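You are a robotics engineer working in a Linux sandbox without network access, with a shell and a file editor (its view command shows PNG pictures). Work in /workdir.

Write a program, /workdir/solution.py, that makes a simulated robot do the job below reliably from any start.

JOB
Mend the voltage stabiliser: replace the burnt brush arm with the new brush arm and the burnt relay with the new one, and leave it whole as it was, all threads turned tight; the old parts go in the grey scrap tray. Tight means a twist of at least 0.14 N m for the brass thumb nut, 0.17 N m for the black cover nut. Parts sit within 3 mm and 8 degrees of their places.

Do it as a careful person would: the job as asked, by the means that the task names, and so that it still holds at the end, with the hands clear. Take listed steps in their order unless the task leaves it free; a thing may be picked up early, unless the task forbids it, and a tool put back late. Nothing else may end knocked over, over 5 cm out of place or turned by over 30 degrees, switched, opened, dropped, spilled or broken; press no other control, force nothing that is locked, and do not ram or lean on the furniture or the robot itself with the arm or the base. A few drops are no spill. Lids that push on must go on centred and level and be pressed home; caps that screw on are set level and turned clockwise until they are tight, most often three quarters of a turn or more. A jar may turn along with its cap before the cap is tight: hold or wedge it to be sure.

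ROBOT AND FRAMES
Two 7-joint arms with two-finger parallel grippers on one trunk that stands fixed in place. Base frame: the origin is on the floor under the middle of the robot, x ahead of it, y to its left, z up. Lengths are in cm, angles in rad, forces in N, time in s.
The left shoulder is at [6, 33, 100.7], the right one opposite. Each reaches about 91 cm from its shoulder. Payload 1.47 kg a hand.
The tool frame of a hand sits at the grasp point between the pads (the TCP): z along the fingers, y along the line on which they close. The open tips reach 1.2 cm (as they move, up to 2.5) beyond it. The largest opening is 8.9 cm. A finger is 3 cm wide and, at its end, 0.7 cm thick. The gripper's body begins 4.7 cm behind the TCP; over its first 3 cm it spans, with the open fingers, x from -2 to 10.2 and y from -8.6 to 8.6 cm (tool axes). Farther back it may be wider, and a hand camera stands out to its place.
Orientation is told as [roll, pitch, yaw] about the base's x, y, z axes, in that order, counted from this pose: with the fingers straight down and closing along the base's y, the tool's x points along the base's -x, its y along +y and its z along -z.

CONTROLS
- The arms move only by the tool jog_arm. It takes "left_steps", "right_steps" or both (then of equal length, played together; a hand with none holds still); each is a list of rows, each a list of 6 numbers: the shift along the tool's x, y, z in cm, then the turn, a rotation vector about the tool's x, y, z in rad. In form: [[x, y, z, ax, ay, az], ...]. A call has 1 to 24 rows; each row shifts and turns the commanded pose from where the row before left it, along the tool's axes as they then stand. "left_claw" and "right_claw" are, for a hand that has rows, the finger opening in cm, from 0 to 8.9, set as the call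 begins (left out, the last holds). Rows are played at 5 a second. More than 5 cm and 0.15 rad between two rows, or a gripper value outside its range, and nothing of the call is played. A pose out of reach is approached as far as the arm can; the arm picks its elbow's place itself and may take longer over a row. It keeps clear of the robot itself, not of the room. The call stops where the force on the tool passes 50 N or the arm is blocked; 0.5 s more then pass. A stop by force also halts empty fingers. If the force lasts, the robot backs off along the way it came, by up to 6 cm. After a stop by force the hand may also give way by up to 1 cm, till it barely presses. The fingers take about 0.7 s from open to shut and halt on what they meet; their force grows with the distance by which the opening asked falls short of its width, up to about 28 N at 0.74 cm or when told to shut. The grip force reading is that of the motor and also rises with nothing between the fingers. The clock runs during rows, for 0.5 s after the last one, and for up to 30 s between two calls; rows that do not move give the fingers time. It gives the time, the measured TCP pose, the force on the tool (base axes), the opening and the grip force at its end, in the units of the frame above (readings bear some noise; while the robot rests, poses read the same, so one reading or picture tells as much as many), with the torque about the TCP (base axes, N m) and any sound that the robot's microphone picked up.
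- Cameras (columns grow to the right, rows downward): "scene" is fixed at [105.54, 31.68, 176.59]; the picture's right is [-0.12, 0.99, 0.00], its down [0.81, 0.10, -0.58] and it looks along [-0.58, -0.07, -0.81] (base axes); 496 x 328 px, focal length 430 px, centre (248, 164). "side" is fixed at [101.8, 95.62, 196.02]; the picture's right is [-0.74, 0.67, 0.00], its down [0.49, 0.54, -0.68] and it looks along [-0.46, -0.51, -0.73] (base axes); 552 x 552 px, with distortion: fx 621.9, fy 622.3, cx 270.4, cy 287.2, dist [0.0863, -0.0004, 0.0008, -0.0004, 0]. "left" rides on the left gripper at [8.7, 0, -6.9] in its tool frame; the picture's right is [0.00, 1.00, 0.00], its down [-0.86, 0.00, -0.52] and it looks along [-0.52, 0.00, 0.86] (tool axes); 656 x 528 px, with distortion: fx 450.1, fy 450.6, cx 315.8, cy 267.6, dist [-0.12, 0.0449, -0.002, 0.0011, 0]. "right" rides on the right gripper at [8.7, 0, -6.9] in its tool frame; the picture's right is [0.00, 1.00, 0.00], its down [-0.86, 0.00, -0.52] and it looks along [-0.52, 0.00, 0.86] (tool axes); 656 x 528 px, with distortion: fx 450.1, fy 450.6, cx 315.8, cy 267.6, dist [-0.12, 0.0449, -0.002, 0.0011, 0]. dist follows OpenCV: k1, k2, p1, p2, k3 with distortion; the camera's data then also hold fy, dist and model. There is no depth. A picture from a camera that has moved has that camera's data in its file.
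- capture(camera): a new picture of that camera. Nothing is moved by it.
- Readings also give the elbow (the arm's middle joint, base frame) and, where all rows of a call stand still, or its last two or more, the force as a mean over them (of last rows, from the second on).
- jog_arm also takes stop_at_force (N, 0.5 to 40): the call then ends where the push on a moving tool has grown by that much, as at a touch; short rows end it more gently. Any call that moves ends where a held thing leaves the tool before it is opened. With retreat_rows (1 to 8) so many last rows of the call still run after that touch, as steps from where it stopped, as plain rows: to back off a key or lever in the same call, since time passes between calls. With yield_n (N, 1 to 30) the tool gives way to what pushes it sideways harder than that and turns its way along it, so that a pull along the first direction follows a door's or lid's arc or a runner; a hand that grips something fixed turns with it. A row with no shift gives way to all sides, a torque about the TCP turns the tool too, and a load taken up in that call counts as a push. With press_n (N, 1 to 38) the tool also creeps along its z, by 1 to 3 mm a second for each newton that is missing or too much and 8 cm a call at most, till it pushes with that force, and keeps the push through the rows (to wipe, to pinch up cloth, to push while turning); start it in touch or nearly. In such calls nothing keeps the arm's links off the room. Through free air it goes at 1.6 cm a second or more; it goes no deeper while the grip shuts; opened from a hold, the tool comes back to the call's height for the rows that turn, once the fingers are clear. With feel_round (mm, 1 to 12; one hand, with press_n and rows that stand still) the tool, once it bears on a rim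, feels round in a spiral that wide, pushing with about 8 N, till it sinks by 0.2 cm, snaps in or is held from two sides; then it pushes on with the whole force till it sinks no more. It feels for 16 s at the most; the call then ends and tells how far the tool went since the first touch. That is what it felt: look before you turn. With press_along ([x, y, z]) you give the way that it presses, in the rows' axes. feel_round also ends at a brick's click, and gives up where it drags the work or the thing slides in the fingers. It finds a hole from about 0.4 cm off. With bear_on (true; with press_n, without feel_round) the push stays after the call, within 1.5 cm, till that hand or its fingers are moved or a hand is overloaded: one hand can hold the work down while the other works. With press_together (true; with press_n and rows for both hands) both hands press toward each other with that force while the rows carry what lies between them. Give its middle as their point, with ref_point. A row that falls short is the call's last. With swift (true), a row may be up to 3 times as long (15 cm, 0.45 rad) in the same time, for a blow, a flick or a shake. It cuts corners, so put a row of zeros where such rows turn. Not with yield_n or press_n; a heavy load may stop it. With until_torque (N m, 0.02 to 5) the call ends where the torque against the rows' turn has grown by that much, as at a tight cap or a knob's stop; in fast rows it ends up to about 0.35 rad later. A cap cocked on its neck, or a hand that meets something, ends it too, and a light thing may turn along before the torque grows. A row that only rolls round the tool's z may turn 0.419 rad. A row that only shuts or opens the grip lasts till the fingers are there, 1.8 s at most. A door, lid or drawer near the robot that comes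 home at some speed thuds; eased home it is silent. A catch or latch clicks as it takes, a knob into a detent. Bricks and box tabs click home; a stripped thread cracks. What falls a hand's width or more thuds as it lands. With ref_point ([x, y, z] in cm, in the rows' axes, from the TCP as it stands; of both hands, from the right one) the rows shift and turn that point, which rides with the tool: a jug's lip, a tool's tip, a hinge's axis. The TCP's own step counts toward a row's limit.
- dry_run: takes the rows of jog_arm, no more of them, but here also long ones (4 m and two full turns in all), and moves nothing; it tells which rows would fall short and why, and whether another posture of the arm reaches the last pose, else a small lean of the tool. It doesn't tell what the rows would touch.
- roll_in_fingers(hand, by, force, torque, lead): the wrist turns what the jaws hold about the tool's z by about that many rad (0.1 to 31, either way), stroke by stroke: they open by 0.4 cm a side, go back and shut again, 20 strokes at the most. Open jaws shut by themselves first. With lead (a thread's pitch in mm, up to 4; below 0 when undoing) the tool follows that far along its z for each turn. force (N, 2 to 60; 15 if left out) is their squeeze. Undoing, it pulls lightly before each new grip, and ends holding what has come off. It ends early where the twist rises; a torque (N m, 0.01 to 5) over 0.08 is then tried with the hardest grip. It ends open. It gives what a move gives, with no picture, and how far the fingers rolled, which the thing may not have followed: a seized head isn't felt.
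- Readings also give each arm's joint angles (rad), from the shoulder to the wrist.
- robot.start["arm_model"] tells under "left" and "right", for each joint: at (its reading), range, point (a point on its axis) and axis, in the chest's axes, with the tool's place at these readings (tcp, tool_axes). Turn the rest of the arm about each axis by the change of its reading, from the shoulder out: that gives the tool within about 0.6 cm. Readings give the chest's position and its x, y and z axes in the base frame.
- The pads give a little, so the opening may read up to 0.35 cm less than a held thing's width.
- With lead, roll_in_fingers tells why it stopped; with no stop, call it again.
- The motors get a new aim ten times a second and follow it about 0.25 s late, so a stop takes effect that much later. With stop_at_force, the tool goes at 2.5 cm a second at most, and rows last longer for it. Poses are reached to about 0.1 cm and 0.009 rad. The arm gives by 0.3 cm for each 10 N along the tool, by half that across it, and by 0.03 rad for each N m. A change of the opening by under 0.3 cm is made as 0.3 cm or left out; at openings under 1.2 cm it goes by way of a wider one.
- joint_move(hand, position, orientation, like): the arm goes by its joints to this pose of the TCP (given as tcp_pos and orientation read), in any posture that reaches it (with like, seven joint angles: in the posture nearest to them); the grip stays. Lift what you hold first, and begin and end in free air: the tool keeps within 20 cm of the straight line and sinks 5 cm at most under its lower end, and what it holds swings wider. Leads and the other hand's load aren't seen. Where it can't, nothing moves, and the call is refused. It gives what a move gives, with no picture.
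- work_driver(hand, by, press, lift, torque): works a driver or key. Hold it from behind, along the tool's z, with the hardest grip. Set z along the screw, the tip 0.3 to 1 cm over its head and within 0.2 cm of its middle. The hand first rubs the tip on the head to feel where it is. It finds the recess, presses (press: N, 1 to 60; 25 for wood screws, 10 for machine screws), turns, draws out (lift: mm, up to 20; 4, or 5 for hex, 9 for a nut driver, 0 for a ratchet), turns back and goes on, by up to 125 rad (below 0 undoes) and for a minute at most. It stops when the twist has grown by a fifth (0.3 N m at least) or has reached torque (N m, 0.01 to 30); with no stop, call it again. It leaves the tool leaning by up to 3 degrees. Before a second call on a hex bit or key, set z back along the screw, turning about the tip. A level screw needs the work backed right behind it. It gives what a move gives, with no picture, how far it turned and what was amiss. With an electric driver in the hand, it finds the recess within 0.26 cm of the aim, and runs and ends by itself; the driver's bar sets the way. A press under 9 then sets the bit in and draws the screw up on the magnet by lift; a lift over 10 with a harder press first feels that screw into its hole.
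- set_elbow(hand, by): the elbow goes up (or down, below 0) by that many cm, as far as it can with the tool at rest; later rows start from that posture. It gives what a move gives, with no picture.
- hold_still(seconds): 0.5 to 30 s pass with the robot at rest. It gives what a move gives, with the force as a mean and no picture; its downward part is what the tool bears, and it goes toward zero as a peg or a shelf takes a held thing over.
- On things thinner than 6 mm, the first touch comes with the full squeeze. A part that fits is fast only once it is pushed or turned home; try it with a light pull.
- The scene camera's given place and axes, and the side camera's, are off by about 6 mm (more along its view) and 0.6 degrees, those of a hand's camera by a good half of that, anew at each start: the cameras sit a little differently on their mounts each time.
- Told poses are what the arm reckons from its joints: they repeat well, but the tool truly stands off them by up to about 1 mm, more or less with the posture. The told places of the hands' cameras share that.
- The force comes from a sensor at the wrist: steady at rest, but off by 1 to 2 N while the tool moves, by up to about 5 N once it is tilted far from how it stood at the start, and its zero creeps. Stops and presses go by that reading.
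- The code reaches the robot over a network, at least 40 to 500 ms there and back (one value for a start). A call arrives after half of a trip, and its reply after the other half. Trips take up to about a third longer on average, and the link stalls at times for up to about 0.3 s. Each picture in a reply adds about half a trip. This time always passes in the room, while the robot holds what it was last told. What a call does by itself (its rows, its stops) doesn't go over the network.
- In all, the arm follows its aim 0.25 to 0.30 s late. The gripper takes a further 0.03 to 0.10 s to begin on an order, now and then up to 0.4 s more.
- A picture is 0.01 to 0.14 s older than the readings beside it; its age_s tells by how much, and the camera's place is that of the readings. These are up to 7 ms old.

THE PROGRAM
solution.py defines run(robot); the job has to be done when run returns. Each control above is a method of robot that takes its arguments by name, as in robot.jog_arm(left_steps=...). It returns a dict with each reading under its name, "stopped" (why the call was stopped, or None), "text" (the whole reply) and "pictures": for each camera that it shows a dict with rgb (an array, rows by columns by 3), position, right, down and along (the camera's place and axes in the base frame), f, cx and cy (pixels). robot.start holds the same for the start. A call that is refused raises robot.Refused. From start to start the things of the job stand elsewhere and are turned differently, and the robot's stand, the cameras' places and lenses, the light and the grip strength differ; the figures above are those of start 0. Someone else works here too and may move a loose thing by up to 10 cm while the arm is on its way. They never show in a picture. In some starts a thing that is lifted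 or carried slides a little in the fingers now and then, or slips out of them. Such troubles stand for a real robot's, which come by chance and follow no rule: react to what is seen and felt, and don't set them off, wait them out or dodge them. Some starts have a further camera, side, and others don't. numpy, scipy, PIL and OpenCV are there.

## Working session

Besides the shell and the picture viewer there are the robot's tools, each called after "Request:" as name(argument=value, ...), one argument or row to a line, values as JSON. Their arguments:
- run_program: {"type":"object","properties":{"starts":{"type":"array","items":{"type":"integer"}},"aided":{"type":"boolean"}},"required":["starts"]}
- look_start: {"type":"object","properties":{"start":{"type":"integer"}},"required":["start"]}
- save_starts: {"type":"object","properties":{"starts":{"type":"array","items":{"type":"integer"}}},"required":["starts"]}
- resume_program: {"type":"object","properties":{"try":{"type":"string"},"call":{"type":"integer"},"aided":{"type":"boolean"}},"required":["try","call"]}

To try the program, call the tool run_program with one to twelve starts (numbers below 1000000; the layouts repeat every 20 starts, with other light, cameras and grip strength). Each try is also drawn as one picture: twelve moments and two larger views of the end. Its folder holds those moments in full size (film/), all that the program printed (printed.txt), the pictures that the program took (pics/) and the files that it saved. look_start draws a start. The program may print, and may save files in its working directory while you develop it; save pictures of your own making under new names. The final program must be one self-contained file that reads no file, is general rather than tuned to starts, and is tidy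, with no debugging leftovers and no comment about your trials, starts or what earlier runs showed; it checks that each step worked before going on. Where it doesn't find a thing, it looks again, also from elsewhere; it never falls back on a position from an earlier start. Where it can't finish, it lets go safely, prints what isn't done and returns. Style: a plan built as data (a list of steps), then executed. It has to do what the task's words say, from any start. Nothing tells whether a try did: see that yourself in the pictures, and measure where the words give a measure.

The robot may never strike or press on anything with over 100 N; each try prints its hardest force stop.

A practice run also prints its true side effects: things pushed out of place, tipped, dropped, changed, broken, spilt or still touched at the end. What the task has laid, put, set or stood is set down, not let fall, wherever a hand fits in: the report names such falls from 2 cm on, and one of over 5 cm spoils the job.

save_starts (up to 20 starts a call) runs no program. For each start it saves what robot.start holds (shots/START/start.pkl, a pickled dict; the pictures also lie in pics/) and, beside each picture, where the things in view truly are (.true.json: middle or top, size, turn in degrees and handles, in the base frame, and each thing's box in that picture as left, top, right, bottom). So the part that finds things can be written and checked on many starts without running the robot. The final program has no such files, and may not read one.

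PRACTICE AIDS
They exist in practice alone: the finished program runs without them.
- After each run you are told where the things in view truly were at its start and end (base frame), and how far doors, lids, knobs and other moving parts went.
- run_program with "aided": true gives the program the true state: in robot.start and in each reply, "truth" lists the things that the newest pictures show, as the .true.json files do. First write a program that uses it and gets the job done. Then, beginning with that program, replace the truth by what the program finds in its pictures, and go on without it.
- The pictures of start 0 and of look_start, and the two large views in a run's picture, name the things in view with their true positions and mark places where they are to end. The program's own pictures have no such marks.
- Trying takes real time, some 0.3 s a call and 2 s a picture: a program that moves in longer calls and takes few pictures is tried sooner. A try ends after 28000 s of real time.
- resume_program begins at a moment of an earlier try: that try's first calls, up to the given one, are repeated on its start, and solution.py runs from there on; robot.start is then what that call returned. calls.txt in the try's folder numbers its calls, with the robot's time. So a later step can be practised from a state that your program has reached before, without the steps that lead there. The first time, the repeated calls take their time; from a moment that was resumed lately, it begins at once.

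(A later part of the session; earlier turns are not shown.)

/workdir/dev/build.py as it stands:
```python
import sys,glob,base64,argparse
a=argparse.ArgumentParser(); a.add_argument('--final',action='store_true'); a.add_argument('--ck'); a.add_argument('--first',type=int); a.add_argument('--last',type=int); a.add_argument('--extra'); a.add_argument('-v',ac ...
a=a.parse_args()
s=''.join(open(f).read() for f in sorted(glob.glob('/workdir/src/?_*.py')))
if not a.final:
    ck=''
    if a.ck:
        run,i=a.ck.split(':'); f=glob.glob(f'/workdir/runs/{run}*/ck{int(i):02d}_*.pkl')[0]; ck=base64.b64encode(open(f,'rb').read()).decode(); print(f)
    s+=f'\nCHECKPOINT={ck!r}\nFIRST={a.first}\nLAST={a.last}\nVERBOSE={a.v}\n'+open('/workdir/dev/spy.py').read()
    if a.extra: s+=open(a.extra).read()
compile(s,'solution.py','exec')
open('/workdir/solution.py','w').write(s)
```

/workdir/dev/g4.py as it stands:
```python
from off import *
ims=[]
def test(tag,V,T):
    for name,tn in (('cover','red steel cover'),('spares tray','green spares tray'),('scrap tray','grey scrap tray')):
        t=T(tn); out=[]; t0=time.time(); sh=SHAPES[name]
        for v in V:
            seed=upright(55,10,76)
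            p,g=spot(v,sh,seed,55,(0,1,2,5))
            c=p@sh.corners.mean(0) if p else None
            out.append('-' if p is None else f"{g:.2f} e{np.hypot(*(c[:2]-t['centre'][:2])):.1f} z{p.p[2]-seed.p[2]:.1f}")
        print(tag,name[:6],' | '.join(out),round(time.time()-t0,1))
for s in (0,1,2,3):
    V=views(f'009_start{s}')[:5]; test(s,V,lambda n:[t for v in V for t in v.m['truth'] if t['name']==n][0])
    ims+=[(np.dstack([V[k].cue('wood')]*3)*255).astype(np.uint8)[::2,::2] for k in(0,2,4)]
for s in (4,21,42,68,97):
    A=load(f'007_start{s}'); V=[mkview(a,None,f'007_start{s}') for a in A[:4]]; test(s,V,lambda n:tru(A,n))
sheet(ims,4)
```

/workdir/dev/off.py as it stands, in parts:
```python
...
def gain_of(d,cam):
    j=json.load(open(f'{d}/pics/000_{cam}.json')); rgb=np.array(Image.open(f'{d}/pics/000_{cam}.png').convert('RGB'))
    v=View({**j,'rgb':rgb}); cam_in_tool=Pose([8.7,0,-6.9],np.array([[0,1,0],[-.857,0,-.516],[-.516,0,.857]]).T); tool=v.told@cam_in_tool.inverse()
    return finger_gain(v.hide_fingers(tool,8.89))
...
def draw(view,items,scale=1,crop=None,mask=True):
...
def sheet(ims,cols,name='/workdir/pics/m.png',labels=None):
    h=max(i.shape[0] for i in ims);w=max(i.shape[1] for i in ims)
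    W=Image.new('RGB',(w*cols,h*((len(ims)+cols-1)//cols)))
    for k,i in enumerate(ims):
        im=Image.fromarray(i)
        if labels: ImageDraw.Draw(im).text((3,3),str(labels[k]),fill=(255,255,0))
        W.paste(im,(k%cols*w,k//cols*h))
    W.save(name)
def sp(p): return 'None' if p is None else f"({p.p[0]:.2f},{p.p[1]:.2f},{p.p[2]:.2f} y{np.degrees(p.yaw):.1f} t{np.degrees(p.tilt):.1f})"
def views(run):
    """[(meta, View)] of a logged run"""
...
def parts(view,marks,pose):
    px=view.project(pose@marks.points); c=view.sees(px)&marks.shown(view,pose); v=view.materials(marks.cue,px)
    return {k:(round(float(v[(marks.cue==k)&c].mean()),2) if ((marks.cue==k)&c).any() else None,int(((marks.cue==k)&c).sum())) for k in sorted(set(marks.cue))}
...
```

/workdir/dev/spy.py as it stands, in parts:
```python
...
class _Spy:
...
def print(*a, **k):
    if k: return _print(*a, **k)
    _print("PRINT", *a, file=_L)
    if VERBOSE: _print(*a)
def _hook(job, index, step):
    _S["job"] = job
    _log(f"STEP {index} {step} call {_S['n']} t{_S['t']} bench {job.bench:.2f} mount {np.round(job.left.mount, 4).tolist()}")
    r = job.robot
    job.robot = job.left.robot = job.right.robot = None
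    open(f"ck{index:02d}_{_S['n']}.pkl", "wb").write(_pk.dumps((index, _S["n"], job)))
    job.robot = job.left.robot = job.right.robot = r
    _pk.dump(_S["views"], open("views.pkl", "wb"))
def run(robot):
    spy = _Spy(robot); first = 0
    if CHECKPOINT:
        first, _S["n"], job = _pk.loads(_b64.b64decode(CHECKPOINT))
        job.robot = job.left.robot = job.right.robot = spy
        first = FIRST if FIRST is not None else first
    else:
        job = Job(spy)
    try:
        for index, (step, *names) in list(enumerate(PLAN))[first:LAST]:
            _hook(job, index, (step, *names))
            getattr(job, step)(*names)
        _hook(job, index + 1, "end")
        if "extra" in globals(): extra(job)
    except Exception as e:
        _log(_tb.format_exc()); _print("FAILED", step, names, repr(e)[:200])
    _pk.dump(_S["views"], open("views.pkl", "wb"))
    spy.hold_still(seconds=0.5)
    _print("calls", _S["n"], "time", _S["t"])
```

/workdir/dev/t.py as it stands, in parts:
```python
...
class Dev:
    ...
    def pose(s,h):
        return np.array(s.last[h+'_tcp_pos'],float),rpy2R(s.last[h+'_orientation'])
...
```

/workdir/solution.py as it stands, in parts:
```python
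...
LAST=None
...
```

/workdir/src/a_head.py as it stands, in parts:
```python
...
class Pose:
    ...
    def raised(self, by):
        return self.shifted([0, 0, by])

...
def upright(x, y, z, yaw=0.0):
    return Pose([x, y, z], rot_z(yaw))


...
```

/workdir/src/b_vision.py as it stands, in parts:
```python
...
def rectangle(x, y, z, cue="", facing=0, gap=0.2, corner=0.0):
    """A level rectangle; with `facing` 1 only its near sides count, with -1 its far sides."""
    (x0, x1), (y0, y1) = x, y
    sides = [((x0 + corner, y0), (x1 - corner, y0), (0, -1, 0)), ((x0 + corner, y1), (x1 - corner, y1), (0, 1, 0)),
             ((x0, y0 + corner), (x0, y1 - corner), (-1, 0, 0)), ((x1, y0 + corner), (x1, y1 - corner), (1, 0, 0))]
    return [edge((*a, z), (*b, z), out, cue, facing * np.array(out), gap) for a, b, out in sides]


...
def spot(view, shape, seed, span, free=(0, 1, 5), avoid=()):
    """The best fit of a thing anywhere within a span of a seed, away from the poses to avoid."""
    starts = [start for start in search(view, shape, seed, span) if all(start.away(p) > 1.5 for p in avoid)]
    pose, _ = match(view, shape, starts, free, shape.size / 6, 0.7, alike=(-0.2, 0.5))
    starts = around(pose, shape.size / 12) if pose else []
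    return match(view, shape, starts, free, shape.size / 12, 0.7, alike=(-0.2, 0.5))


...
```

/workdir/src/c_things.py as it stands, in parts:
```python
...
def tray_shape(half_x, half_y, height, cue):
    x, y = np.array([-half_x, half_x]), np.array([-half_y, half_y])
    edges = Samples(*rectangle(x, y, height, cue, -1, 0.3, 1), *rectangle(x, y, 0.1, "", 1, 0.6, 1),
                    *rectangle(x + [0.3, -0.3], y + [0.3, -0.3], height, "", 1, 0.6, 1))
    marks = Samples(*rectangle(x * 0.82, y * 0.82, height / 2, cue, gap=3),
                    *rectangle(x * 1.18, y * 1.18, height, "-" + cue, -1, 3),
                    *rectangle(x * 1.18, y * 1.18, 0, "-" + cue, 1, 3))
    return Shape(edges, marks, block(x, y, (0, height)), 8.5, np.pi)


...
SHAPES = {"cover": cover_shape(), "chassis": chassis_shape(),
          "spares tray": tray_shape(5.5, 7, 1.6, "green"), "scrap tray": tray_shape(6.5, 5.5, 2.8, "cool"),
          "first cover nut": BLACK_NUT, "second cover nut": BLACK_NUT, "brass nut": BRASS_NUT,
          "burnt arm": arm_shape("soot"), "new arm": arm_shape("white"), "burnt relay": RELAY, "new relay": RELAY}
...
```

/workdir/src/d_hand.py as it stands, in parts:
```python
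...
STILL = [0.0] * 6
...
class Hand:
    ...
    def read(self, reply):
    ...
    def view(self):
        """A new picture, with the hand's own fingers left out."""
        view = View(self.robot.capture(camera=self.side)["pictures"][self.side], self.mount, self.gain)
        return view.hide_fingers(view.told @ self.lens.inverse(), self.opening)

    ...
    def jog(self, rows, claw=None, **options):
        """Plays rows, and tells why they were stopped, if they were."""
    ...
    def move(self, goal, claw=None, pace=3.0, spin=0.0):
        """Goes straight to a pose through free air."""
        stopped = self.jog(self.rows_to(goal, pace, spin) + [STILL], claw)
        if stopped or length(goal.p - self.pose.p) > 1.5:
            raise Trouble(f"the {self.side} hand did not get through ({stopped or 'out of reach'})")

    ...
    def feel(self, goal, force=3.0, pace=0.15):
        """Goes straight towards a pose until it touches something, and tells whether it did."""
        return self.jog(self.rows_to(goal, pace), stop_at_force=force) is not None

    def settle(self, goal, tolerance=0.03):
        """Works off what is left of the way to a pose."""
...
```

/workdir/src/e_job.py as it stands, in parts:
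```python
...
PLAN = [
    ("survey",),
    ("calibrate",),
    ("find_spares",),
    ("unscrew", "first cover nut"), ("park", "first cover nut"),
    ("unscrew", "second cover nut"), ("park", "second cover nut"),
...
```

```bash
cd /workdir/dev; cat > g13.py <<'E'
from off import *
ims=[]
for s,k,name in((2,1,'spares tray'),(3,3,'scrap tray'),(3,1,'scrap tray')):
    v=views(f'009_start{s}')[k]; sh=SHAPES[name]
    p,g=spot(v,sh,upright(55,10,76),55,(0,1,2,5)); print(sp(p),g,parts(v,sh.marks,p))
    ims.append(draw(v,[(sh.edges,p)],.66))
sheet(ims,3)
E
python g13.py
```

```text
(86.49,64.69,74.16 y147.9 t0.0) 0.8478945440117625 {'-green': (1.0, 11), 'green': (0.76, 7)}
(105.40,8.39,75.19 y178.9 t0.0) 0.6588583346729866 {'-cool': (0.91, 6), 'cool': (0.9, 10)}
(31.05,45.84,75.77 y89.8 t0.0) 0.5077113718451731 {'-cool': (0.88, 8), 'cool': (1.0, 6)}
```

View /workdir/pics/m.png

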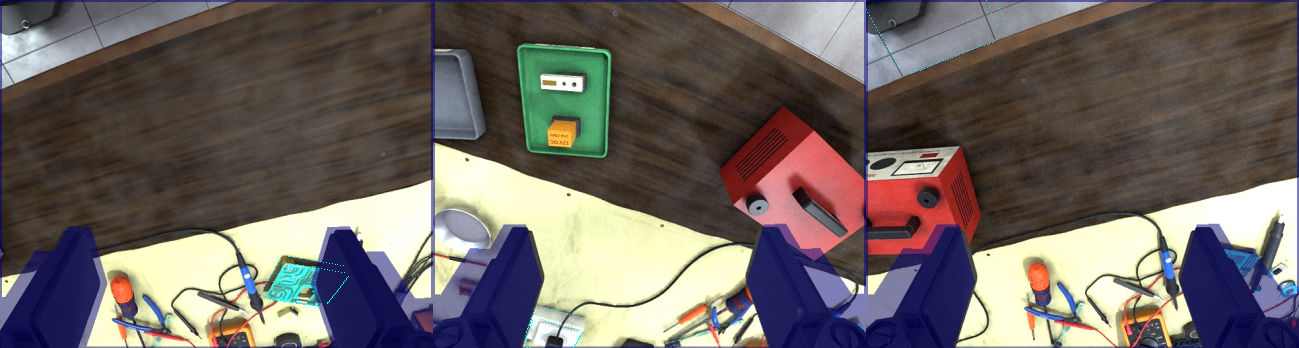

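```bash
cd /workdir; python - <<'E'
p='src/c_things.py'; s=open(p).read()
s=s.replace('''                    *rectangle(x * 1.18, y * 1.18, height, "-" + cue, -1, 3),
                    *rectangle(x * 1.18, y * 1.18, 0, "-" + cue, 1, 3))''','''                    *[piece for other in ("-" + cue, "wood") for z, facing in ((height, -1), (0, 1))
                      for piece in rectangle(x * 1.18, y * 1.18, z, other, facing, 3)])''')
open(p,'w').write(s)
E
cd dev; python g4.py | grep -v cover | cut -c1-130; python build.py
```

```text
0 spares 0.95 e0.8 z-1.0 | 0.02 e29.8 z-0.7 | 0.11 e6.1 z-0.2 | 0.92 e0.5 z-0.7 | 0.84 e0.2 z1.0 3.3
0 scrap  0.86 e0.6 z-0.7 | 0.29 e81.7 z-0.8 | 0.14 e46.6 z-1.3 | 0.68 e0.5 z-1.2 | 0.76 e0.4 z1.3 3.4
1 spares 0.63 e0.9 z-0.5 | 0.15 e0.8 z0.3 | 0.08 e6.4 z0.3 | 0.92 e0.5 z0.3 | 0.74 e0.6 z-0.2 3.1
1 scrap  0.87 e0.4 z-0.3 | 0.24 e82.5 z-1.4 | 0.09 e51.4 z-0.9 | 0.62 e1.0 z-1.0 | 0.31 e65.4 z0.2 3.9
2 spares 0.92 e0.3 z-0.4 | - | 0.04 e27.1 z-0.1 | 0.77 e0.1 z-0.1 | 0.93 e1.8 z-0.2 2.8
2 scrap  0.77 e0.2 z-0.6 | 0.41 e73.4 z-1.9 | 0.34 e95.7 z-0.5 | 0.39 e37.4 z1.4 | 0.54 e3.1 z-1.1 2.7
3 spares 0.91 e0.3 z-0.3 | 0.03 e11.1 z-0.6 | 0.15 e17.6 z0.0 | 0.99 e0.1 z-0.9 | 0.79 e0.8 z-0.4 3.0
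3 scrap  0.73 e0.4 z-0.2 | 0.51 e71.3 z-0.2 | 0.39 e83.5 z-1.8 | 0.41 e1.6 z1.1 | 0.85 e1.1 z0.6 3.0
4 spares 0.85 e0.4 z0.0 | 0.31 e4.8 z-0.0 | 0.83 e0.4 z-1.0 | 0.83 e0.5 z0.0 2.1
4 scrap  0.75 e0.4 z0.1 | 0.18 e67.1 z0.7 | 0.77 e0.5 z-0.9 | 0.84 e0.3 z-0.0 2.2
21 spares 0.92 e0.3 z-0.9 | 0.86 e0.6 z-0.3 | 0.71 e0.4 z-0.5 | 0.69 e0.6 z-0.5 2.6
21 scrap  0.73 e0.3 z-0.6 | 0.75 e1.7 z-2.0 | 0.61 e0.3 z-1.0 | 0.80 e0.5 z-0.4 2.7
42 spares 0.92 e0.2 z0.2 | 0.30 e10.5 z-1.6 | 0.81 e1.7 z0.7 | 0.66 e2.0 z-1.9 2.2
42 scrap  0.73 e0.2 z0.3 | 0.27 e53.2 z0.4 | 0.77 e1.6 z1.2 | 0.90 e0.1 z0.1 2.2
68 spares 0.91 e0.1 z-0.5 | 0.03 e14.1 z0.4 | 0.82 e0.7 z-0.8 | 0.43 e5.4 z-1.4 2.2
68 scrap  0.75 e0.9 z1.0 | 0.24 e50.8 z-0.9 | 0.83 e2.3 z0.1 | 0.99 e0.1 z-0.5 2.3
97 spares 0.85 e0.1 z-0.7 | 0.32 e0.8 z0.1 | 0.67 e1.0 z1.0 | 0.56 e0.8 z-0.6 2.7
97 scrap  0.74 e0.2 z-0.5 | 0.19 e55.4 z-0.4 | 0.50 e0.7 z0.7 | 0.89 e0.0 z-0.5 2.8
```

Request:
run_program(
  starts=[0,1,2,3],
  aided=true,
)

```text
start 0: the program ran to its end; ended at 528 s after 229 calls; force stops 0; side effects: none; picture: runs/010_start0/film.png
truly, at the start (base frame, cm): voltage stabiliser middle [60.1, 28.0, 81.1], turned -65.0 degrees; new brush arm middle [63.4, 2.1, 77.6], turned -81.0 degrees; red steel cover middle [60.1, 28.0, 82.4], turned -65.0 degrees; new relay middle [69.3, 3.2, 78.9], turned -81.0 degrees; black cover nut middle [66.7, 23.3, 85.8], turned -65.0 degrees; black cover nut middle [53.5, 32.6, 85.8], turned -65.0 degrees; scrap top [64.7, -14.5, 76.4], turned -77.0 degrees; green spares tray middle [66.3, 2.7, 76.8], turned -81.0 degrees; grey scrap tray middle [64.7, -14.5, 77.4], turned -77.0 degrees
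truly, at the end (base frame, cm): voltage stabiliser middle [60.1, 27.9, 81.1], turned -65.0 degrees; new brush arm middle [63.4, 2.1, 77.6], turned -81.0 degrees; red steel cover middle [59.9, 60.9, 81.6], turned -65.0 degrees; new relay middle [69.3, 3.2, 78.9], turned -81.0 degrees; brass thumb nut middle [52.9, 46.0, 76.7], turned -57.0 degrees; black cover nut middle [67.0, 46.0, 76.8], turned -92.0 degrees; black cover nut middle [60.0, 47.0, 76.8], turned 14.0 degrees; burnt brush arm middle [60.0, 29.1, 81.8], turned -65.0 degrees; burnt relay middle [61.4, 23.3, 80.6], turned -65.0 degrees; scrap top [64.7, -14.5, 76.4], turned -77.0 degrees; large screwdriver middle [96.0, 43.5, 77.1], turned -15.0 degrees; soldering iron cord middle [87.1, 38.5, 76.7]
truly, parts that move: nipper handle turns from 0 (shut) to 30 (open) degrees: 29.8 at the start, 29.8 to 29.8 on the way, 29.8 at the end
FAILED park ['brass nut'] Trouble('the left hand did not get through (stopped in row 7 (left hand): the held thing left the tool; the commanded pose is now the measured one)')
calls 229 time 528.3

start 1: the program ran to its end; ended at 323 s after 160 calls; force stops 0; side effects: vs cover is still touched; picture: runs/010_start1/film.png
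truly, at the start (base frame, cm): voltage stabiliser middle [62.2, 39.0, 81.1], turned -134.0 degrees; new brush arm middle [59.8, 5.3, 77.6], turned -90.0 degrees; red steel cover middle [62.2, 39.0, 82.4], turned -134.0 degrees; new relay middle [65.8, 5.5, 78.9], turned -90.0 degrees; black cover nut middle [60.2, 31.2, 85.8], turned -134.0 degrees; black cover nut middle [64.2, 46.8, 85.8], turned -134.0 degrees; scrap top [68.7, -13.1, 76.4], turned -114.0 degrees; green spares tray middle [62.8, 5.5, 76.8], turned -90.0 degrees; grey scrap tray middle [68.7, -13.1, 77.4], turned -114.0 degrees
truly, at the end (base frame, cm): voltage stabiliser middle [62.2, 38.9, 81.1], turned -134.0 degrees; new brush arm middle [59.8, 5.3, 77.6], turned -90.0 degrees; red steel cover middle [62.2, 38.9, 82.4], turned -134.0 degrees; new relay middle [65.8, 5.5, 78.9], turned -90.0 degrees; black cover nut middle [54.0, 57.0, 76.8], turned -100.0 degrees; black cover nut middle [61.9, 58.0, 76.8], turned -168.0 degrees; scrap top [68.7, -13.1, 76.4], turned -114.0 degrees; soldering iron cord middle [87.1, 38.5, 76.7]; large screwdriver middle [96.0, 43.5, 77.1], turned -15.0 degrees; green spares tray middle [62.8, 5.5, 76.8], turned -90.0 degrees; wire nippers middle [95.8, 48.7, 76.7], turned 5.0 degrees; nipper handle middle [96.6, 44.0, 77.8], turned to 29.8 degrees (shut 0.0, open 30.0); small screwdriver middle [98.3, 39.2, 76.7], turned -18.0 degrees; black meter lead middle [92.3, 63.1, 76.3]; tweezer leaf middle [95.2, 62.9, 76.9], turned to 3.2 degrees (shut 0.0, open 3.0); black test probe middle [100.9, 53.9, 76.6], turned 10.0 degrees
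truly, parts that move: nipper handle turns from 0 (shut) to 30 (open) degrees: 29.8 at the start, 29.8 to 29.8 on the way, 29.8 at the end; tweezer leaf turns from 0 (shut) to 3 (open) degrees: 3.2 at the start, 3.2 to 3.2 on the way, 3.2 at the end; iron temperature wheel turns from -125 (shut) to 125 (open) degrees: 25 at the start, 25 to 25 on the way, 25 at the end
FAILED park ['cover'] Trouble('there is no free place on the bench')
calls 160 time 323.0

start 2: the program ran to its end; ended at 453 s after 229 calls; force stops 0; side effects: none; picture: runs/010_start2/film.png
truly, at the start (base frame, cm): voltage stabiliser middle [51.7, 10.1, 81.1], turned -20.0 degrees; new brush arm middle [50.2, -11.5, 77.6], turned -83.0 degrees; red steel cover middle [51.7, 10.1, 82.4], turned -20.0 degrees; new relay middle [56.1, -10.7, 78.9], turned -83.0 degrees; black cover nut middle [59.7, 11.5, 85.8], turned -20.0 degrees; black cover nut middle [43.8, 8.7, 85.8], turned -20.0 degrees; scrap top [56.7, -27.1, 76.4], turned -97.0 degrees; green spares tray middle [53.1, -11.0, 76.8], turned -83.0 degrees; grey scrap tray middle [56.7, -27.1, 77.4], turned -97.0 degrees; large screwdriver middle [86.0, 28.5, 77.1], turned -15.0 degrees; soldering iron cord middle [77.1, 23.5, 76.7]
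truly, at the end (base frame, cm): voltage stabiliser middle [51.7, 10.1, 81.1], turned -20.0 degrees; new brush arm middle [50.2, -11.5, 77.6], turned -83.0 degrees; red steel cover middle [52.0, 43.0, 81.6], turned -20.0 degrees; new relay middle [56.1, -10.7, 78.9], turned -83.0 degrees; brass thumb nut middle [58.4, 23.6, 76.7], turned 21.0 degrees; black cover nut middle [47.0, 28.9, 76.8], turned -27.0 degrees; black cover nut middle [53.8, 29.0, 76.8], turned 80.0 degrees; burnt brush arm middle [50.9, 10.9, 81.8], turned -20.0 degrees; burnt relay middle [56.0, 7.8, 80.6], turned -20.0 degrees; scrap top [56.7, -27.1, 76.4], turned -97.0 degrees; soldering iron cord middle [77.1, 23.5, 76.7]; large screwdriver middle [86.0, 28.5, 77.1], turned -15.0 degrees; green spares tray middle [53.1, -11.0, 76.8], turned -83.0 degrees
truly, parts that move: iron temperature wheel turns from -125 (shut) to 125 (open) degrees: 25 at the start, 25 to 25 on the way, 25 at the end; nipper handle turns from 0 (shut) to 30 (open) degrees: 29.8 at the start, 29.8 to 29.8 on the way, 29.8 at the end; tweezer leaf turns from 0 (shut) to 3 (open) degrees: 3.2 at the start, 3.2 to 3.2 on the way, 3.2 at the end
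FAILED park ['brass nut'] Trouble('the left hand did not get through (stopped in row 15 (left hand): the held thing left the tool; the commanded pose is now the measured one)')
calls 229 time 452.9

start 3: the program ran to its end; ended at 452 s after 223 calls; force stops 0; side effects: none; picture: runs/010_start3/film.png
truly, at the start (base frame, cm): voltage stabiliser middle [51.3, 30.6, 81.1], turned -104.0 degrees; new brush arm middle [51.3, -3.2, 77.6], turned -72.0 degrees; red steel cover middle [51.3, 30.6, 82.4], turned -104.0 degrees; new relay middle [57.0, -1.2, 78.9], turned -72.0 degrees; black cover nut middle [53.5, 22.9, 85.8], turned -104.0 degrees; black cover nut middle [49.1, 38.4, 85.8], turned -104.0 degrees; scrap top [59.5, -19.5, 76.4], turned -70.0 degrees; green spares tray middle [54.1, -2.1, 76.8], turned -72.0 degrees; grey scrap tray middle [59.5, -19.5, 77.4], turned -70.0 degrees; large screwdriver middle [86.0, 38.5, 77.1], turned -15.0 degrees; soldering iron cord middle [77.1, 33.5, 76.7]; iron temperature wheel middle [77.4, 64.6, 77.9], turned to 25.0 degrees (shut -125.0, open 125.0)
truly, at the end (base frame, cm): voltage stabiliser middle [51.3, 30.6, 81.1], turned -104.0 degrees; new brush arm middle [51.3, -3.2, 77.6], turned -72.0 degrees; red steel cover middle [51.1, 65.0, 81.6], turned -104.0 degrees; new relay middle [57.0, -1.2, 78.9], turned -72.0 degrees; brass thumb nut middle [54.8, 31.1, 81.7], turned 7.0 degrees; black cover nut middle [44.1, 49.0, 76.8], turned -17.0 degrees; black cover nut middle [51.1, 51.0, 76.8], turned -12.0 degrees; burnt brush arm middle [51.9, 31.6, 81.8], turned -103.0 degrees; burnt relay middle [49.4, 26.2, 80.6], turned -104.0 degrees; scrap top [59.5, -19.5,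 76.4], turned -70.0 degrees; soldering iron cord middle [77.1, 33.5, 76.7]; large screwdriver middle [86.0, 38.5, 77.1], turned -15.0 degrees; nipper handle middle [86.6, 39.0, 77.8], turned to 29.8 degrees (shut 0.0, open 30.0); wire nippers middle [85.8, 43.7, 76.7], turned 5.0 degrees; green spares tray middle [54.1, -2.1, 76.8], turned -72.0 degrees; small screwdriver middle [88.3, 34.2, 76.7], turned -18.0 degrees
truly, parts that move: iron temperature wheel turns from -125 (shut) to 125 (open) degrees: 25 at the start, 25 to 25 on the way, 25 at the end; nipper handle turns from 0 (shut) to 30 (open) degrees: 29.8 at the start, 29.8 to 29.8 on the way, 29.8 at the end; tweezer leaf turns from 0 (shut) to 3 (open) degrees: 3.2 at the start, 3.2 to 3.2 on the way, 3.2 at the end
FAILED park ['brass nut'] Trouble('the left hand did not get through (stopped in row 5 (left hand): the held thing left the tool; the commanded pose is now the measured one)')
calls 223 time 451.7
```

```bash
cd /workdir/runs; for s in 0 2 3; do grep -v TRUE 010_start$s/log.txt | grep -B7 -A7 "^STEP 10" | cut -c1-260; echo; done;  grep -v TRUE 009_start3/log.txt | grep -B5 -A5 "^STEP 10" | cut -c1-260
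```

```text
  #219 t504.5 jog_arm steps=16:[0,0,-0.28,0,0,-4.97] -> l p[59.29,30.53,86.22] F[-0.11,3.39,-2.32] Tz-0.01 w2.21 q3,7=-0.501,2.372  
  #220 t505.6 jog_arm steps=1:[0,0,0.2,0,0,0.0] -> l p[59.3,30.54,86.22] F[-2.3,3.3,0.0] Tz-0.02 w2.21 q3,7=-0.501,2.372  
  #221 t507.1 jog_arm steps=1:[0,0,0,0,0,0.0] claw=3.2 -> l p[59.4,30.33,86.28] F[-0.67,0.78,0.04] Tz0.0 w3.2 q3,7=-0.499,2.368  
  #222 t510.9 jog_arm steps=14:[0,0,0,0,0,4.97] -> l p[59.39,30.31,86.21] F[-0.22,0.19,0.26] Tz0.01 w3.2 q3,7=0.241,-2.374  
  #223 t512.2 jog_arm steps=1:[0,0,0,0,0,0.0] claw=0.0 -> l p[59.31,30.44,86.21] F[-1.77,1.48,0.71] Tz0.02 w2.21 q3,7=0.239,-2.372  
  #224 t516.4 jog_arm steps=16:[0,0,-0.28,0,0,-4.97] -> l p[59.36,30.42,86.53] F[-0.86,3.32,-0.92] Tz0.0 w2.21 q3,7=-0.496,2.389  
  #225 t518.1 jog_arm steps=4:[0,0,-0.3,0,0,0.0] -> l p[59.39,30.36,86.91] F[-0.56,0.41,-0.57] Tz0.0 w2.21 q3,7=-0.494,2.384  
STEP 10 ('park', 'brass nut') call 225 t518.1 bench 75.98 mount [0.0467, 0.1495, -0.4903, -0.0112, 0.0064, -0.0005]
  #226 t520.1 jog_arm steps=5:[0.02,0,-7.07,0,0,0.0] -> l p[59.33,30.34,93.95] F[-0.1,0.4,-0.4] Tz0.0 w2.21 q3,7=-0.517,2.426  
  #227 t524.5 jog_arm steps=17:[11.92,-6.69,-0.01,0,0,2.21] -> l p[52.98,46.05,93.92] F[-0.1,0.3,-0.3] Tz0.01 w2.16 q3,7=-0.452,-0.038  
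  #228 t526.8 jog_arm steps=8:[-0.02,0.03,12.62,0,0,0.0] -> l p[53.03,46.0,82.56] F[-0.4,0.5,-0.1] Tz0.01 w0.0 q3,7=-0.468,-0.141 STOP stopped in row 7 (left hand): the held thing left the tool; the commanded pose is now the measured one
Traceback (most recent call last):
  File "solution.py", line 1301, in run
    getattr(job, step)(*names)
    ~~~~~~~~~~~~~~~~~~^^^^^^^^

  #220 t434.1 jog_arm steps=17:[0,0,-0.28,0,0,-5.05] -> l p[49.35,11.48,86.19] F[3.03,0.11,-2.94] Tz0.0 w2.07 q3,7=-0.829,2.475  
  #221 t435.0 jog_arm steps=1:[0,0,0.2,0,0,0.0] -> l p[49.35,11.48,86.19] F[0.8,1.9,0.5] Tz0.03 w2.07 q3,7=-0.827,2.473  
  #222 t436.1 jog_arm steps=1:[0,0,0,0,0,0.0] claw=3.2 -> l p[49.27,11.37,86.21] F[0.15,0.18,0.42] Tz0.01 w3.2 q3,7=-0.824,2.463  
  #223 t439.8 jog_arm steps=15:[0,0,0,0,0,5.06] -> l p[49.29,11.4,86.23] F[-0.42,-0.16,0.31] Tz0.01 w3.2 q3,7=-0.253,-2.459  
  #224 t440.9 jog_arm steps=1:[0,0,0,0,0,0.0] claw=0.0 -> l p[49.29,11.37,86.24] F[-0.38,-0.61,0.26] Tz0.01 w2.12 q3,7=-0.253,-2.459  
  #225 t445.0 jog_arm steps=17:[0,0,-0.28,0,0,-5.06] -> l p[49.3,11.45,86.49] F[1.41,1.42,-0.7] Tz0.0 w2.12 q3,7=-0.815,2.475  
  #226 t446.4 jog_arm steps=4:[0,0,-0.3,0,0,0.0] -> l p[49.27,11.47,86.77] F[2.0,1.14,-0.98] Tz0.01 w2.12 q3,7=-0.819,2.478  
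STEP 10 ('park', 'brass nut') call 226 t446.4 bench 75.91 mount [0.0693, 0.111, 0.1599, 0.0041, -0.0028, 0.0016]
  #227 t448.1 jog_arm steps=5:[0,0.04,-7.14,0,0,0.0] -> l p[49.26,11.43,93.98] F[-0.3,-0.2,-0.1] Tz0.0 w2.12 q3,7=-0.845,2.576  
  #228 t451.7 jog_arm steps=17:[15.26,2.83,0.1,0,0,2.29] -> l p[59.75,25.17,93.9] F[-0.2,-0.7,1.0] Tz0.0 w0.0 q3,7=-0.674,0.115 STOP heard: thud | stopped in row 15 (left hand): the held thing left the tool; the commanded pose is now the measured one
Traceback (most recent call last):
  File "solution.py", line 1301, in run
    getattr(job, step)(*names)
    ~~~~~~~~~~~~~~~~~~^^^^^^^^
  File "solution.py", line 1002, in park

  #215 t436.5 jog_arm steps=17:[0,0,-0.28,0,0,-5.13] -> l p[52.22,33.07,86.14] F[1.84,3.01,-3.9] Tz0.02 w2.13 q3,7=-0.532,2.55  
  #216 t437.4 jog_arm steps=1:[0,0,0.2,0,0,0.0] -> l p[52.22,33.07,86.14] F[0.9,3.1,-1.8] Tz0.03 w2.13 q3,7=-0.532,2.55  
  #217 t438.5 jog_arm steps=1:[0,0,0,0,0,0.0] claw=3.2 -> l p[52.26,32.95,86.15] F[0.39,0.93,-1.16] Tz0.01 w3.23 q3,7=-0.531,2.543  
  #218 t442.2 jog_arm steps=15:[0,0,0,0,0,5.14] -> l p[52.21,32.96,86.19] F[0.31,-0.02,-0.88] Tz0.01 w3.23 q3,7=-0.112,-2.546  
  #219 t443.3 jog_arm steps=1:[0,0,0,0,0,0.0] claw=0.0 -> l p[52.2,33.0,86.19] F[-0.15,0.6,-0.61] Tz0.02 w2.17 q3,7=-0.113,-2.545  
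  #220 t447.5 jog_arm steps=17:[0,0,-0.28,0,0,-5.14] -> l p[52.23,33.03,86.48] F[-0.6,1.81,-1.67] Tz0.01 w2.17 q3,7=-0.506,2.553  
  #221 t449.0 jog_arm steps=4:[0,0,-0.3,0,0,0.0] -> l p[52.23,33.03,86.79] F[-0.41,0.68,-1.14] Tz0.0 w2.17 q3,7=-0.506,2.555  
STEP 10 ('park', 'brass nut') call 221 t449.0 bench 75.89 mount [-0.0949, -0.0124, -0.7329, -0.004, -0.0011, -0.0035]
  #222 t450.5 jog_arm steps=5:[0.04,0.01,-7.1,0,0,0.0] -> l p[52.2,32.99,93.82] F[0.5,0.2,-0.9] Tz0.0 w0.0 q3,7=-0.503,2.613 STOP stopped in row 5 (left hand): the held thing left the tool; the commanded pose is now the measured one
Traceback (most recent call last):
  File "solution.py", line 1301, in run
    getattr(job, step)(*names)
    ~~~~~~~~~~~~~~~~~~^^^^^^^^
  File "solution.py", line 1002, in park
    self.travel(goal)

  #213 t435.6 jog_arm steps=1:[0,0,0,0,0,0.0] claw=3.2 -> l p[52.32,33.05,86.16] F[-0.4,0.19,-1.35] Tz0.0 w3.23 q3,7=-0.459,2.552  left joints allow a turn about the tool's z of: [5.585, -0.524]
  #214 t439.4 jog_arm steps=15:[0,0,0,0,0,5.15] -> l p[52.3,32.98,86.24] F[0.25,-0.18,-0.59] Tz0.01 w3.23 q3,7=-0.061,-2.55  left joints allow a turn about the tool's z of: [0.524, -5.585]
  #215 t440.5 jog_arm steps=1:[0,0,0,0,0,0.0] claw=0.0 -> l p[52.24,33.05,86.22] F[-0.93,1.3,-0.44] Tz0.02 w2.13 q3,7=-0.061,-2.548  left joints allow a turn about the tool's z of: [0.524, -5.585]
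  #216 t444.6 jog_arm steps=17:[0,0,-0.28,0,0,-5.15] -> l p[52.3,33.02,86.47] F[0.26,0.0,-0.92] Tz0.0 w2.13 q3,7=-0.457,2.541  left joints allow a turn about the tool's z of: [5.585, -0.524]
  #217 t446.1 jog_arm steps=4:[0,0,-0.3,0,0,0.0] -> l p[52.36,32.98,86.83] F[-0.07,0.36,-0.69] Tz0.0 w2.13 q3,7=-0.457,2.545  left joints allow a turn about the tool's z of: [5.585, -0.524]
STEP 10 ('park', 'brass nut') call 217 t446.1 bench 75.88 mount [-0.0953, 0.0236, -0.7158, -0.0023, -0.0018, 0.0012]
  #218 t447.8 jog_arm steps=5:[0,-0.01,-7.05,0,0,0.0] -> l p[52.29,32.94,93.89] F[0.5,-0.2,-1.2] Tz0.0 w2.13 q3,7=-0.454,2.597  left joints allow a turn about the tool's z of: [5.585, -0.349]
  #219 t452.1 jog_arm steps=18:[12.22,4.53,-0.01,0,0,2.32] -> l p[59.01,48.04,93.91] F[0.5,-0.3,-1.3] Tz0.0 w2.13 q3,7=-0.377,-0.077  left joints allow a turn about the tool's z of: [2.967, -3.665]
  #220 t454.4 jog_arm steps=8:[-0.07,0.07,12.71,-0.01,-0.01,0.0] -> l p[58.94,47.99,81.13] F[0.7,-0.3,-0.9] Tz0.01 w2.13 q3,7=-0.353,-0.155  left joints allow a turn about the tool's z of: [3.665, -3.665]
  #221 t456.2 jog_arm steps=5:[0.07,0.01,1.93,0,0,-0.0] stop_at_force=5 -> l p[58.99,47.95,79.25] F[0.6,0.0,-0.8] Tz0.01 w2.13 q3,7=-0.34,-0.166  left joints allow a turn about the tool's z of: [3.665, -3.665]
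  #222 t457.4 jog_arm steps=14:[0.03,-0.05,2.05,0,0,-0.0] stop_at_force=3.0 -> l p[59.0,47.98,79.13] F[0.6,0.0,-0.5] Tz0.01 w2.13 q3,7=-0.339,-0.166 STOP left joints allow a turn about the tool's z of: [3.665, -3.665] | stopped in row 3 (left hand): the force 
```

```bash
cd /workdir/dev; cat > x1.py <<'E'

def extra(job):
    h=job.left
    for k in range(8):
        h.view(); h.jog([[0,0,-1,0,0,0],STILL]); print(k,h.pose.p,h.opening,h.force)
    for k in range(4):
        h.view(); print(h.jog([STILL]*20),h.opening)
    h.view()
E
python - <<'E'
p='/workdir/dev/spy.py'; s=open(p).read()
s=s.replace('''        _hook(job, index + 1, "end")''','''        _hook(job, len(PLAN) if LAST is None else LAST, "end")''').replace("    spy = _Spy(robot); first = 0","    spy = _Spy(robot); first = 0; step, names = 'extra', ''")
open(p,'w').write(s)
E
python build.py --ck 010_start3:10 --last 10 --extra x1.py -v; tail -5 ../runs/010_start3/calls.txt | cut -c1-200
```

```text
/workdir/runs/010_start3/ck10_221.pkl
219 443.3 s jog_arm
220 447.5 s jog_arm
221 449.0 s jog_arm
222 450.5 s jog_arm
223 451.7 s hold_still
```

Request:
resume_program(
  try="runs/010_start3",
  call=221,
  aided=true,
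)

```text
start 3: the program ran to its end; ended at 482 s after 26 calls; force stops 0; side effects: none; picture: runs/011_start3/film.png
truly, at the start (base frame, cm): voltage stabiliser middle [51.3, 30.6, 81.1], turned -104.0 degrees; new brush arm middle [51.3, -3.2, 77.6], turned -72.0 degrees; red steel cover middle [51.3, 30.6, 82.4], turned -104.0 degrees; new relay middle [57.0, -1.2, 78.9], turned -72.0 degrees; black cover nut middle [53.5, 22.9, 85.8], turned -104.0 degrees; black cover nut middle [49.1, 38.4, 85.8], turned -104.0 degrees; scrap top [59.5, -19.5, 76.4], turned -70.0 degrees; green spares tray middle [54.1, -2.1, 76.8], turned -72.0 degrees; grey scrap tray middle [59.5, -19.5, 77.4], turned -70.0 degrees; large screwdriver middle [86.0, 38.5, 77.1], turned -15.0 degrees; soldering iron cord middle [77.1, 33.5, 76.7]; iron temperature wheel middle [77.4, 64.6, 77.9], turned to 25.0 degrees (shut -125.0, open 125.0)
truly, at the end (base frame, cm): voltage stabiliser middle [51.3, 30.6, 81.1], turned -104.0 degrees; new brush arm middle [51.3, -3.2, 77.6], turned -72.0 degrees; red steel cover middle [51.1, 65.0, 81.6], turned -104.0 degrees; new relay middle [57.0, -1.2, 78.9], turned -72.0 degrees; brass thumb nut middle [52.3, 33.1, 83.8], turned 83.0 degrees; black cover nut middle [44.1, 49.0, 76.8], turned -17.0 degrees; black cover nut middle [51.1, 51.0, 76.8], turned -12.0 degrees; burnt brush arm middle [51.9, 31.5, 81.8], turned -104.0 degrees; burnt relay middle [49.4, 26.2, 80.6], turned -104.0 degrees; scrap top [59.5, -19.5, 76.4], turned -70.0 degrees; soldering iron cord middle [77.1, 33.5, 76.7]; large screwdriver middle [86.0, 38.5, 77.1], turned -15.0 degrees; nipper handle middle [86.6, 39.0, 77.8], turned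 to 29.8 degrees (shut 0.0, open 30.0); wire nippers middle [85.8, 43.7, 76.7], turned 5.0 degrees; green spares tray middle [54.1, -2.1, 76.8], turned -72.0 degrees; small screwdriver middle [88.3, 34.2, 76.7], turned -18.0 degrees
truly, parts that move: iron temperature wheel turns from -125 (shut) to 125 (open) degrees: 25 at the start, 25 to 25 on the way, 25 at the end; nipper handle turns from 0 (shut) to 30 (open) degrees: 29.8 at the start, 29.8 to 29.8 on the way, 29.8 at the end; tweezer leaf turns from 0 (shut) to 3 (open) degrees: 3.2 at the start, 3.2 to 3.2 on the way, 3.2 at the end
0 [52.24 32.92 87.79] 2.17 [ 0.5  0.3 -0.9]
1 [52.23 33.03 88.82] 0.0 [ 0.2  0.2 -1. ]
2 [52.24 33.05 89.82] 0.0 [ 0.6  0.  -0.8]
3 [52.2  33.05 90.82] 0.0 [ 0.4 -0.2 -1. ]
4 [52.25 33.   91.84] 0.0 [ 0.3  0.  -0.4]
5 [52.23 33.04 92.8 ] 0.0 [ 0.7  0.1 -0.9]
6 [52.27 33.04 93.84] 0.0 [ 0.6  0.3 -0.8]
7 [52.23 33.05 94.83] 0.0 [ 0.4 -0.2 -1. ]
None 0.0
None 0.0
None 0.0
None 0.0
calls 247 time 481.6
```

```bash
cd /workdir/dev; grep -v match ../runs/011_start3/log.txt | head -14 | cut -c1-200; cat > g14.py <<'E'
from off import *
V=views('011_start3')[:3]+views('009_start3')[-5:-3]+[v for v in views('010_start3') if v.m['n'] in(173,174,175,176)]
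sheet([np.clip(cv2.resize(v.rgb[230:500,180:450]*1.3,None,fx=1.6,fy=1.6,interpolation=cv2.INTER_CUBIC),0,255).astype(np.uint8) for v in V[:6]],3,labels=[v.m['n'] for v in V])
E
python g14.py
```

```text
STEP 10 end call 221 t0 bench 75.89 mount [-0.0949, -0.0124, -0.7329, -0.004, -0.0011, -0.0035]
  #222 t0 capture camera=left ->   
       TRUE voltage stabiliser 51.3 30.6 81.1 -104.0 0
       TRUE new brush arm 51.3 -3.2 77.6 -72.0 0
       TRUE red steel cover 51.1 65.0 81.6 -104.0 0
       TRUE new relay 57.0 -1.2 78.9 -72.0 0
       TRUE brass thumb nut 52.3 33.0 84.4 87.0 1
       TRUE black cover nut 44.1 49.0 76.8 -17.0 0
       TRUE black cover nut 51.1 51.0 76.8 -12.0 0
       TRUE burnt brush arm 51.9 31.5 81.8 -104.0 1
       TRUE burnt relay 49.4 26.2 80.6 -104.0 0
       TRUE green spares tray 54.1 -2.1 76.8 -72.0 0
  #223 t450.4 jog_arm steps=2:[0,0,-1.0,0,0,0.0] -> l p[52.24,32.92,87.79] F[0.5,0.3,-0.9] Tz0.0 w2.17 q3,7=-0.506,2.566  
PRINT 0 [52.24 32.92 87.79] 2.17 [ 0.5  0.3 -0.9]Traceback (most recent call last):
  File "/workdir/dev/g14.py", line 2, in <module>
    V=views('011_start3')[:3]+views('009_start3')[-5:-3]+[v for v in views('010_start3') if v.m['n'] in(173,174,175,176)]
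      ~~~~~^^^^^^^^^^^^^^
  File "/workdir/dev/off.py", line 52, in views
    v=View({**m['pic'],'rgb':rgb},m['mount'],G.setdefault(m['cam'],gain_of(d,m['cam']))); v.hide_fingers(v.told@Pose(*m['lens']).inverse(),m['opening'])
                                                                   ~~~~~~~^^^^^^^^^^^^
  File "/workdir/dev/off.py", line 8, in gain_of
    j=json.load(open(f'{d}/pics/000_{cam}.json')); rgb=np.array(Image.open(f'{d}/pics/000_{cam}.png').convert('RGB'))
                ~~~~^^^^^^^^^^^^^^^^^^^^^^^^^^^^
FileNotFoundError: [Errno 2] No such file or directory: '/workdir/runs/011_start3/pics/000_left.json'
```

View /workdir/pics/m.png

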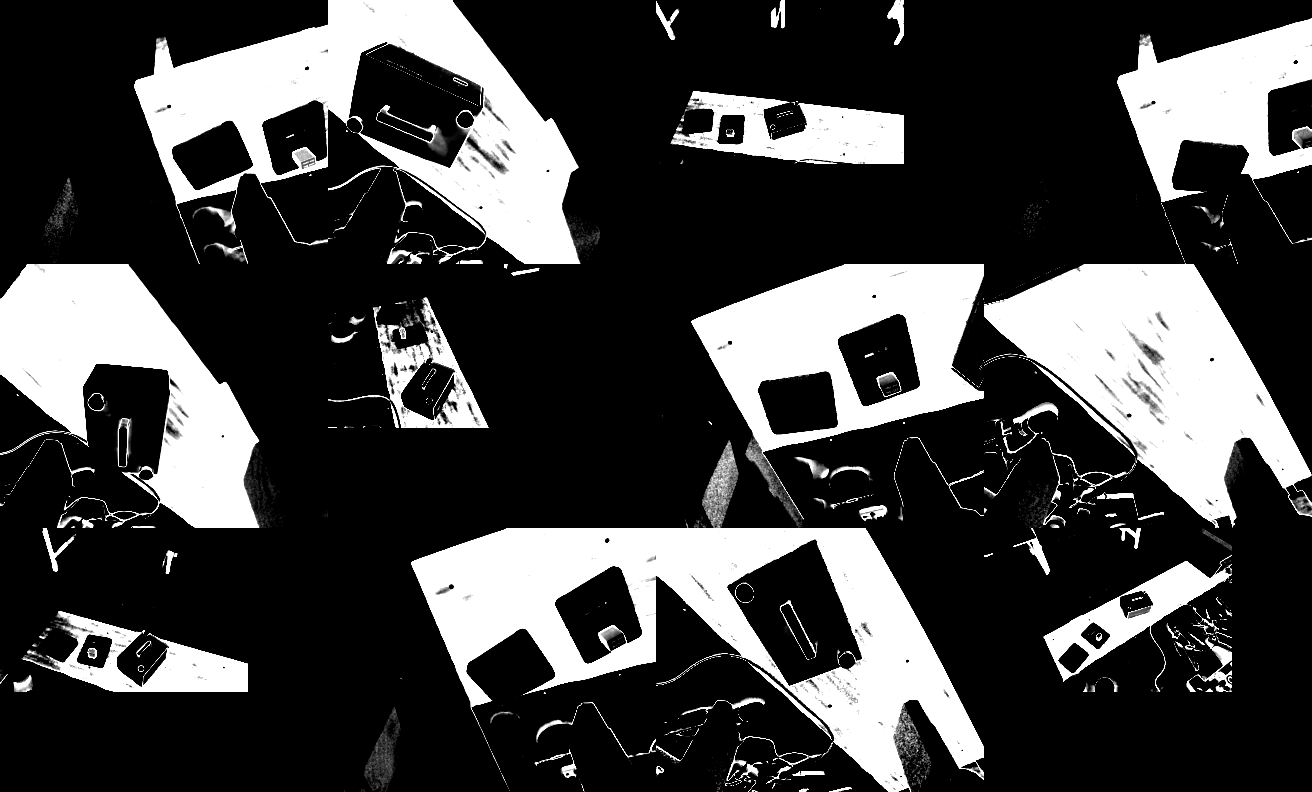

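```bash
cd /workdir/dev; python - <<'E'
p='off.py'; s=open(p).read()
s=s.replace("G.setdefault(m['cam'],gain_of(d,m['cam']))","(m['gain'] if 'gain' in m else gain_of(d,m['cam']))")
open(p,'w').write(s)
E
grep -v "match\|PRINT" ../runs/011_start3/log.txt | sed -n 13,24p | cut -c1-220; python g14.py
```

```text
  #223 t450.4 jog_arm steps=2:[0,0,-1.0,0,0,0.0] -> l p[52.24,32.92,87.79] F[0.5,0.3,-0.9] Tz0.0 w2.17 q3,7=-0.506,2.566  
  #224 t450.4 capture camera=left ->   
       TRUE brass thumb nut 52.3 32.9 85.4 87.0 1
  #225 t451.9 jog_arm steps=2:[0,0,-1.0,0,0,0.0] -> l p[52.23,33.03,88.82] F[0.2,0.2,-1.0] Tz0.0 w0.0 q3,7=-0.508,2.574 STOP stopped in row 2 (left hand): the held thing left the tool; the commanded pose is now the measu
  #226 t451.9 capture camera=left ->   
       TRUE brass thumb nut 52.3 33.1 83.8 83.0 0
  #227 t453.3 jog_arm steps=2:[0,0,-1.0,0,0,0.0] -> l p[52.24,33.05,89.82] F[0.6,0.0,-0.8] Tz0.0 w0.0 q3,7=-0.508,2.583  
  #228 t453.3 capture camera=left ->   
  #229 t454.7 jog_arm steps=2:[0,0,-1.0,0,0,0.0] -> l p[52.2,33.05,90.82] F[0.4,-0.2,-1.0] Tz0.0 w0.0 q3,7=-0.508,2.59  
  #230 t454.7 capture camera=left ->   
  #231 t456.3 jog_arm steps=2:[0,0,-1.0,0,0,0.0] -> l p[52.25,33.0,91.84] F[0.3,0.0,-0.4] Tz0.0 w0.0 q3,7=-0.506,2.599  
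  #232 t456.3 capture camera=left ->   
```

View /workdir/pics/m.png

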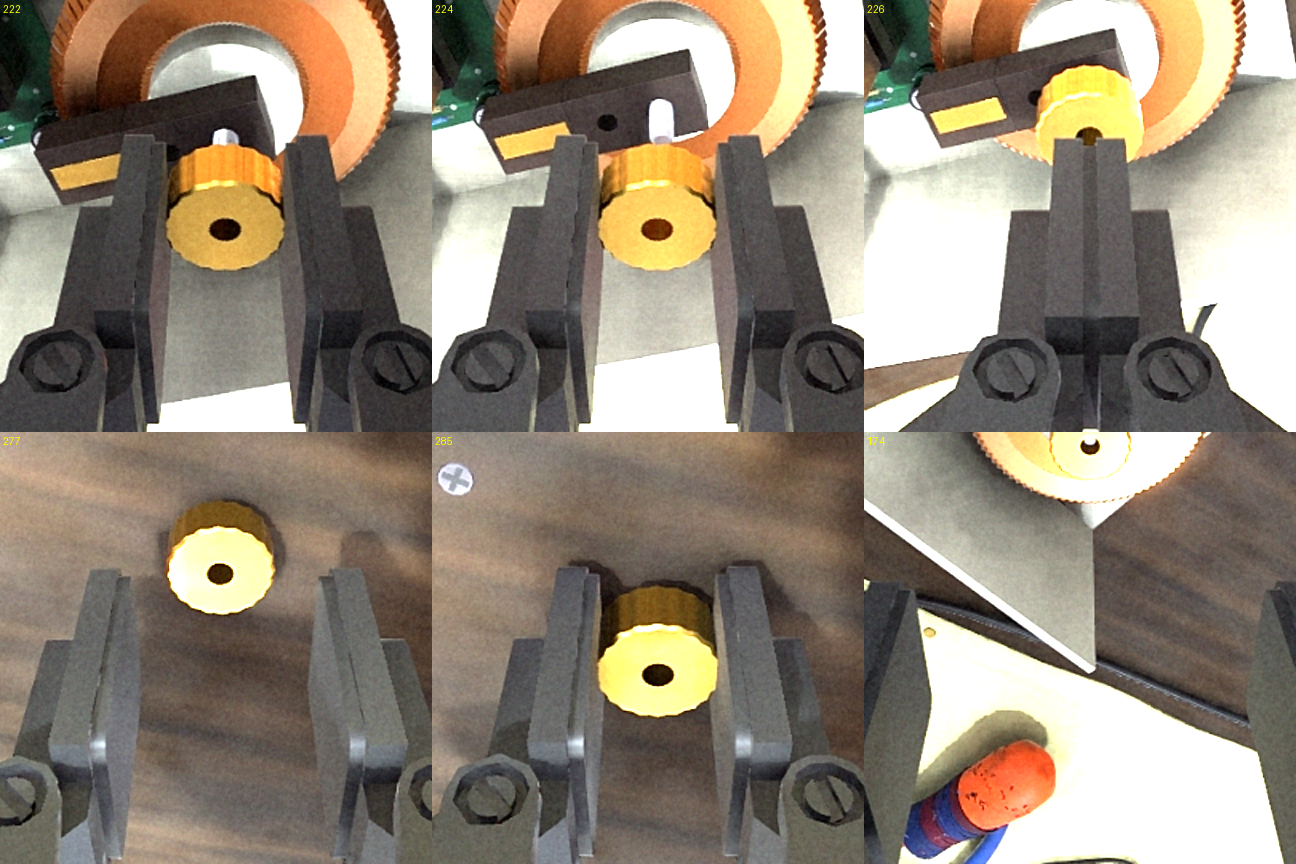

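```bash
cd /workdir/dev; cat > x1.py <<'E'

def extra(job):
    h=job.left
    base=h.pose
    for trial,(depth,claw) in enumerate(((0.35,0),(0.35,0),(0.0,0),(0.0,0),(0.35,1.8),(0.0,1.8))):
        if trial==0: h.jog([[0,0,0.55,0,0,0]]); base=h.pose
        h.claw(3.2); h.move(base.raised(-depth)); h.settle(base.raised(-depth)); h.claw(claw); w=h.opening
        out=[]
        for k in range(6):
            s=h.jog([[0,0,-0.5,0,0,0]]*6+[STILL]*3+[[0,0,0.5,0,0,0]]*4 if k==0 else [[0,0,-0.5,0,0,0]]*4+[STILL]*3+[[0,0,0.5,0,0,0]]*4); out.append((h.opening,bool(s)))
            if s: break
        print(depth,claw,w,out)
        if s: h.claw(3.2)
        else: h.settle(base.raised(1-depth)); h.feel(base.raised(-depth-0.1),3,0.1)
        h.view()
E
python build.py --ck 010_start3:10 --last 10 --extra x1.py -v
```

```text
/workdir/runs/010_start3/ck10_221.pkl
```

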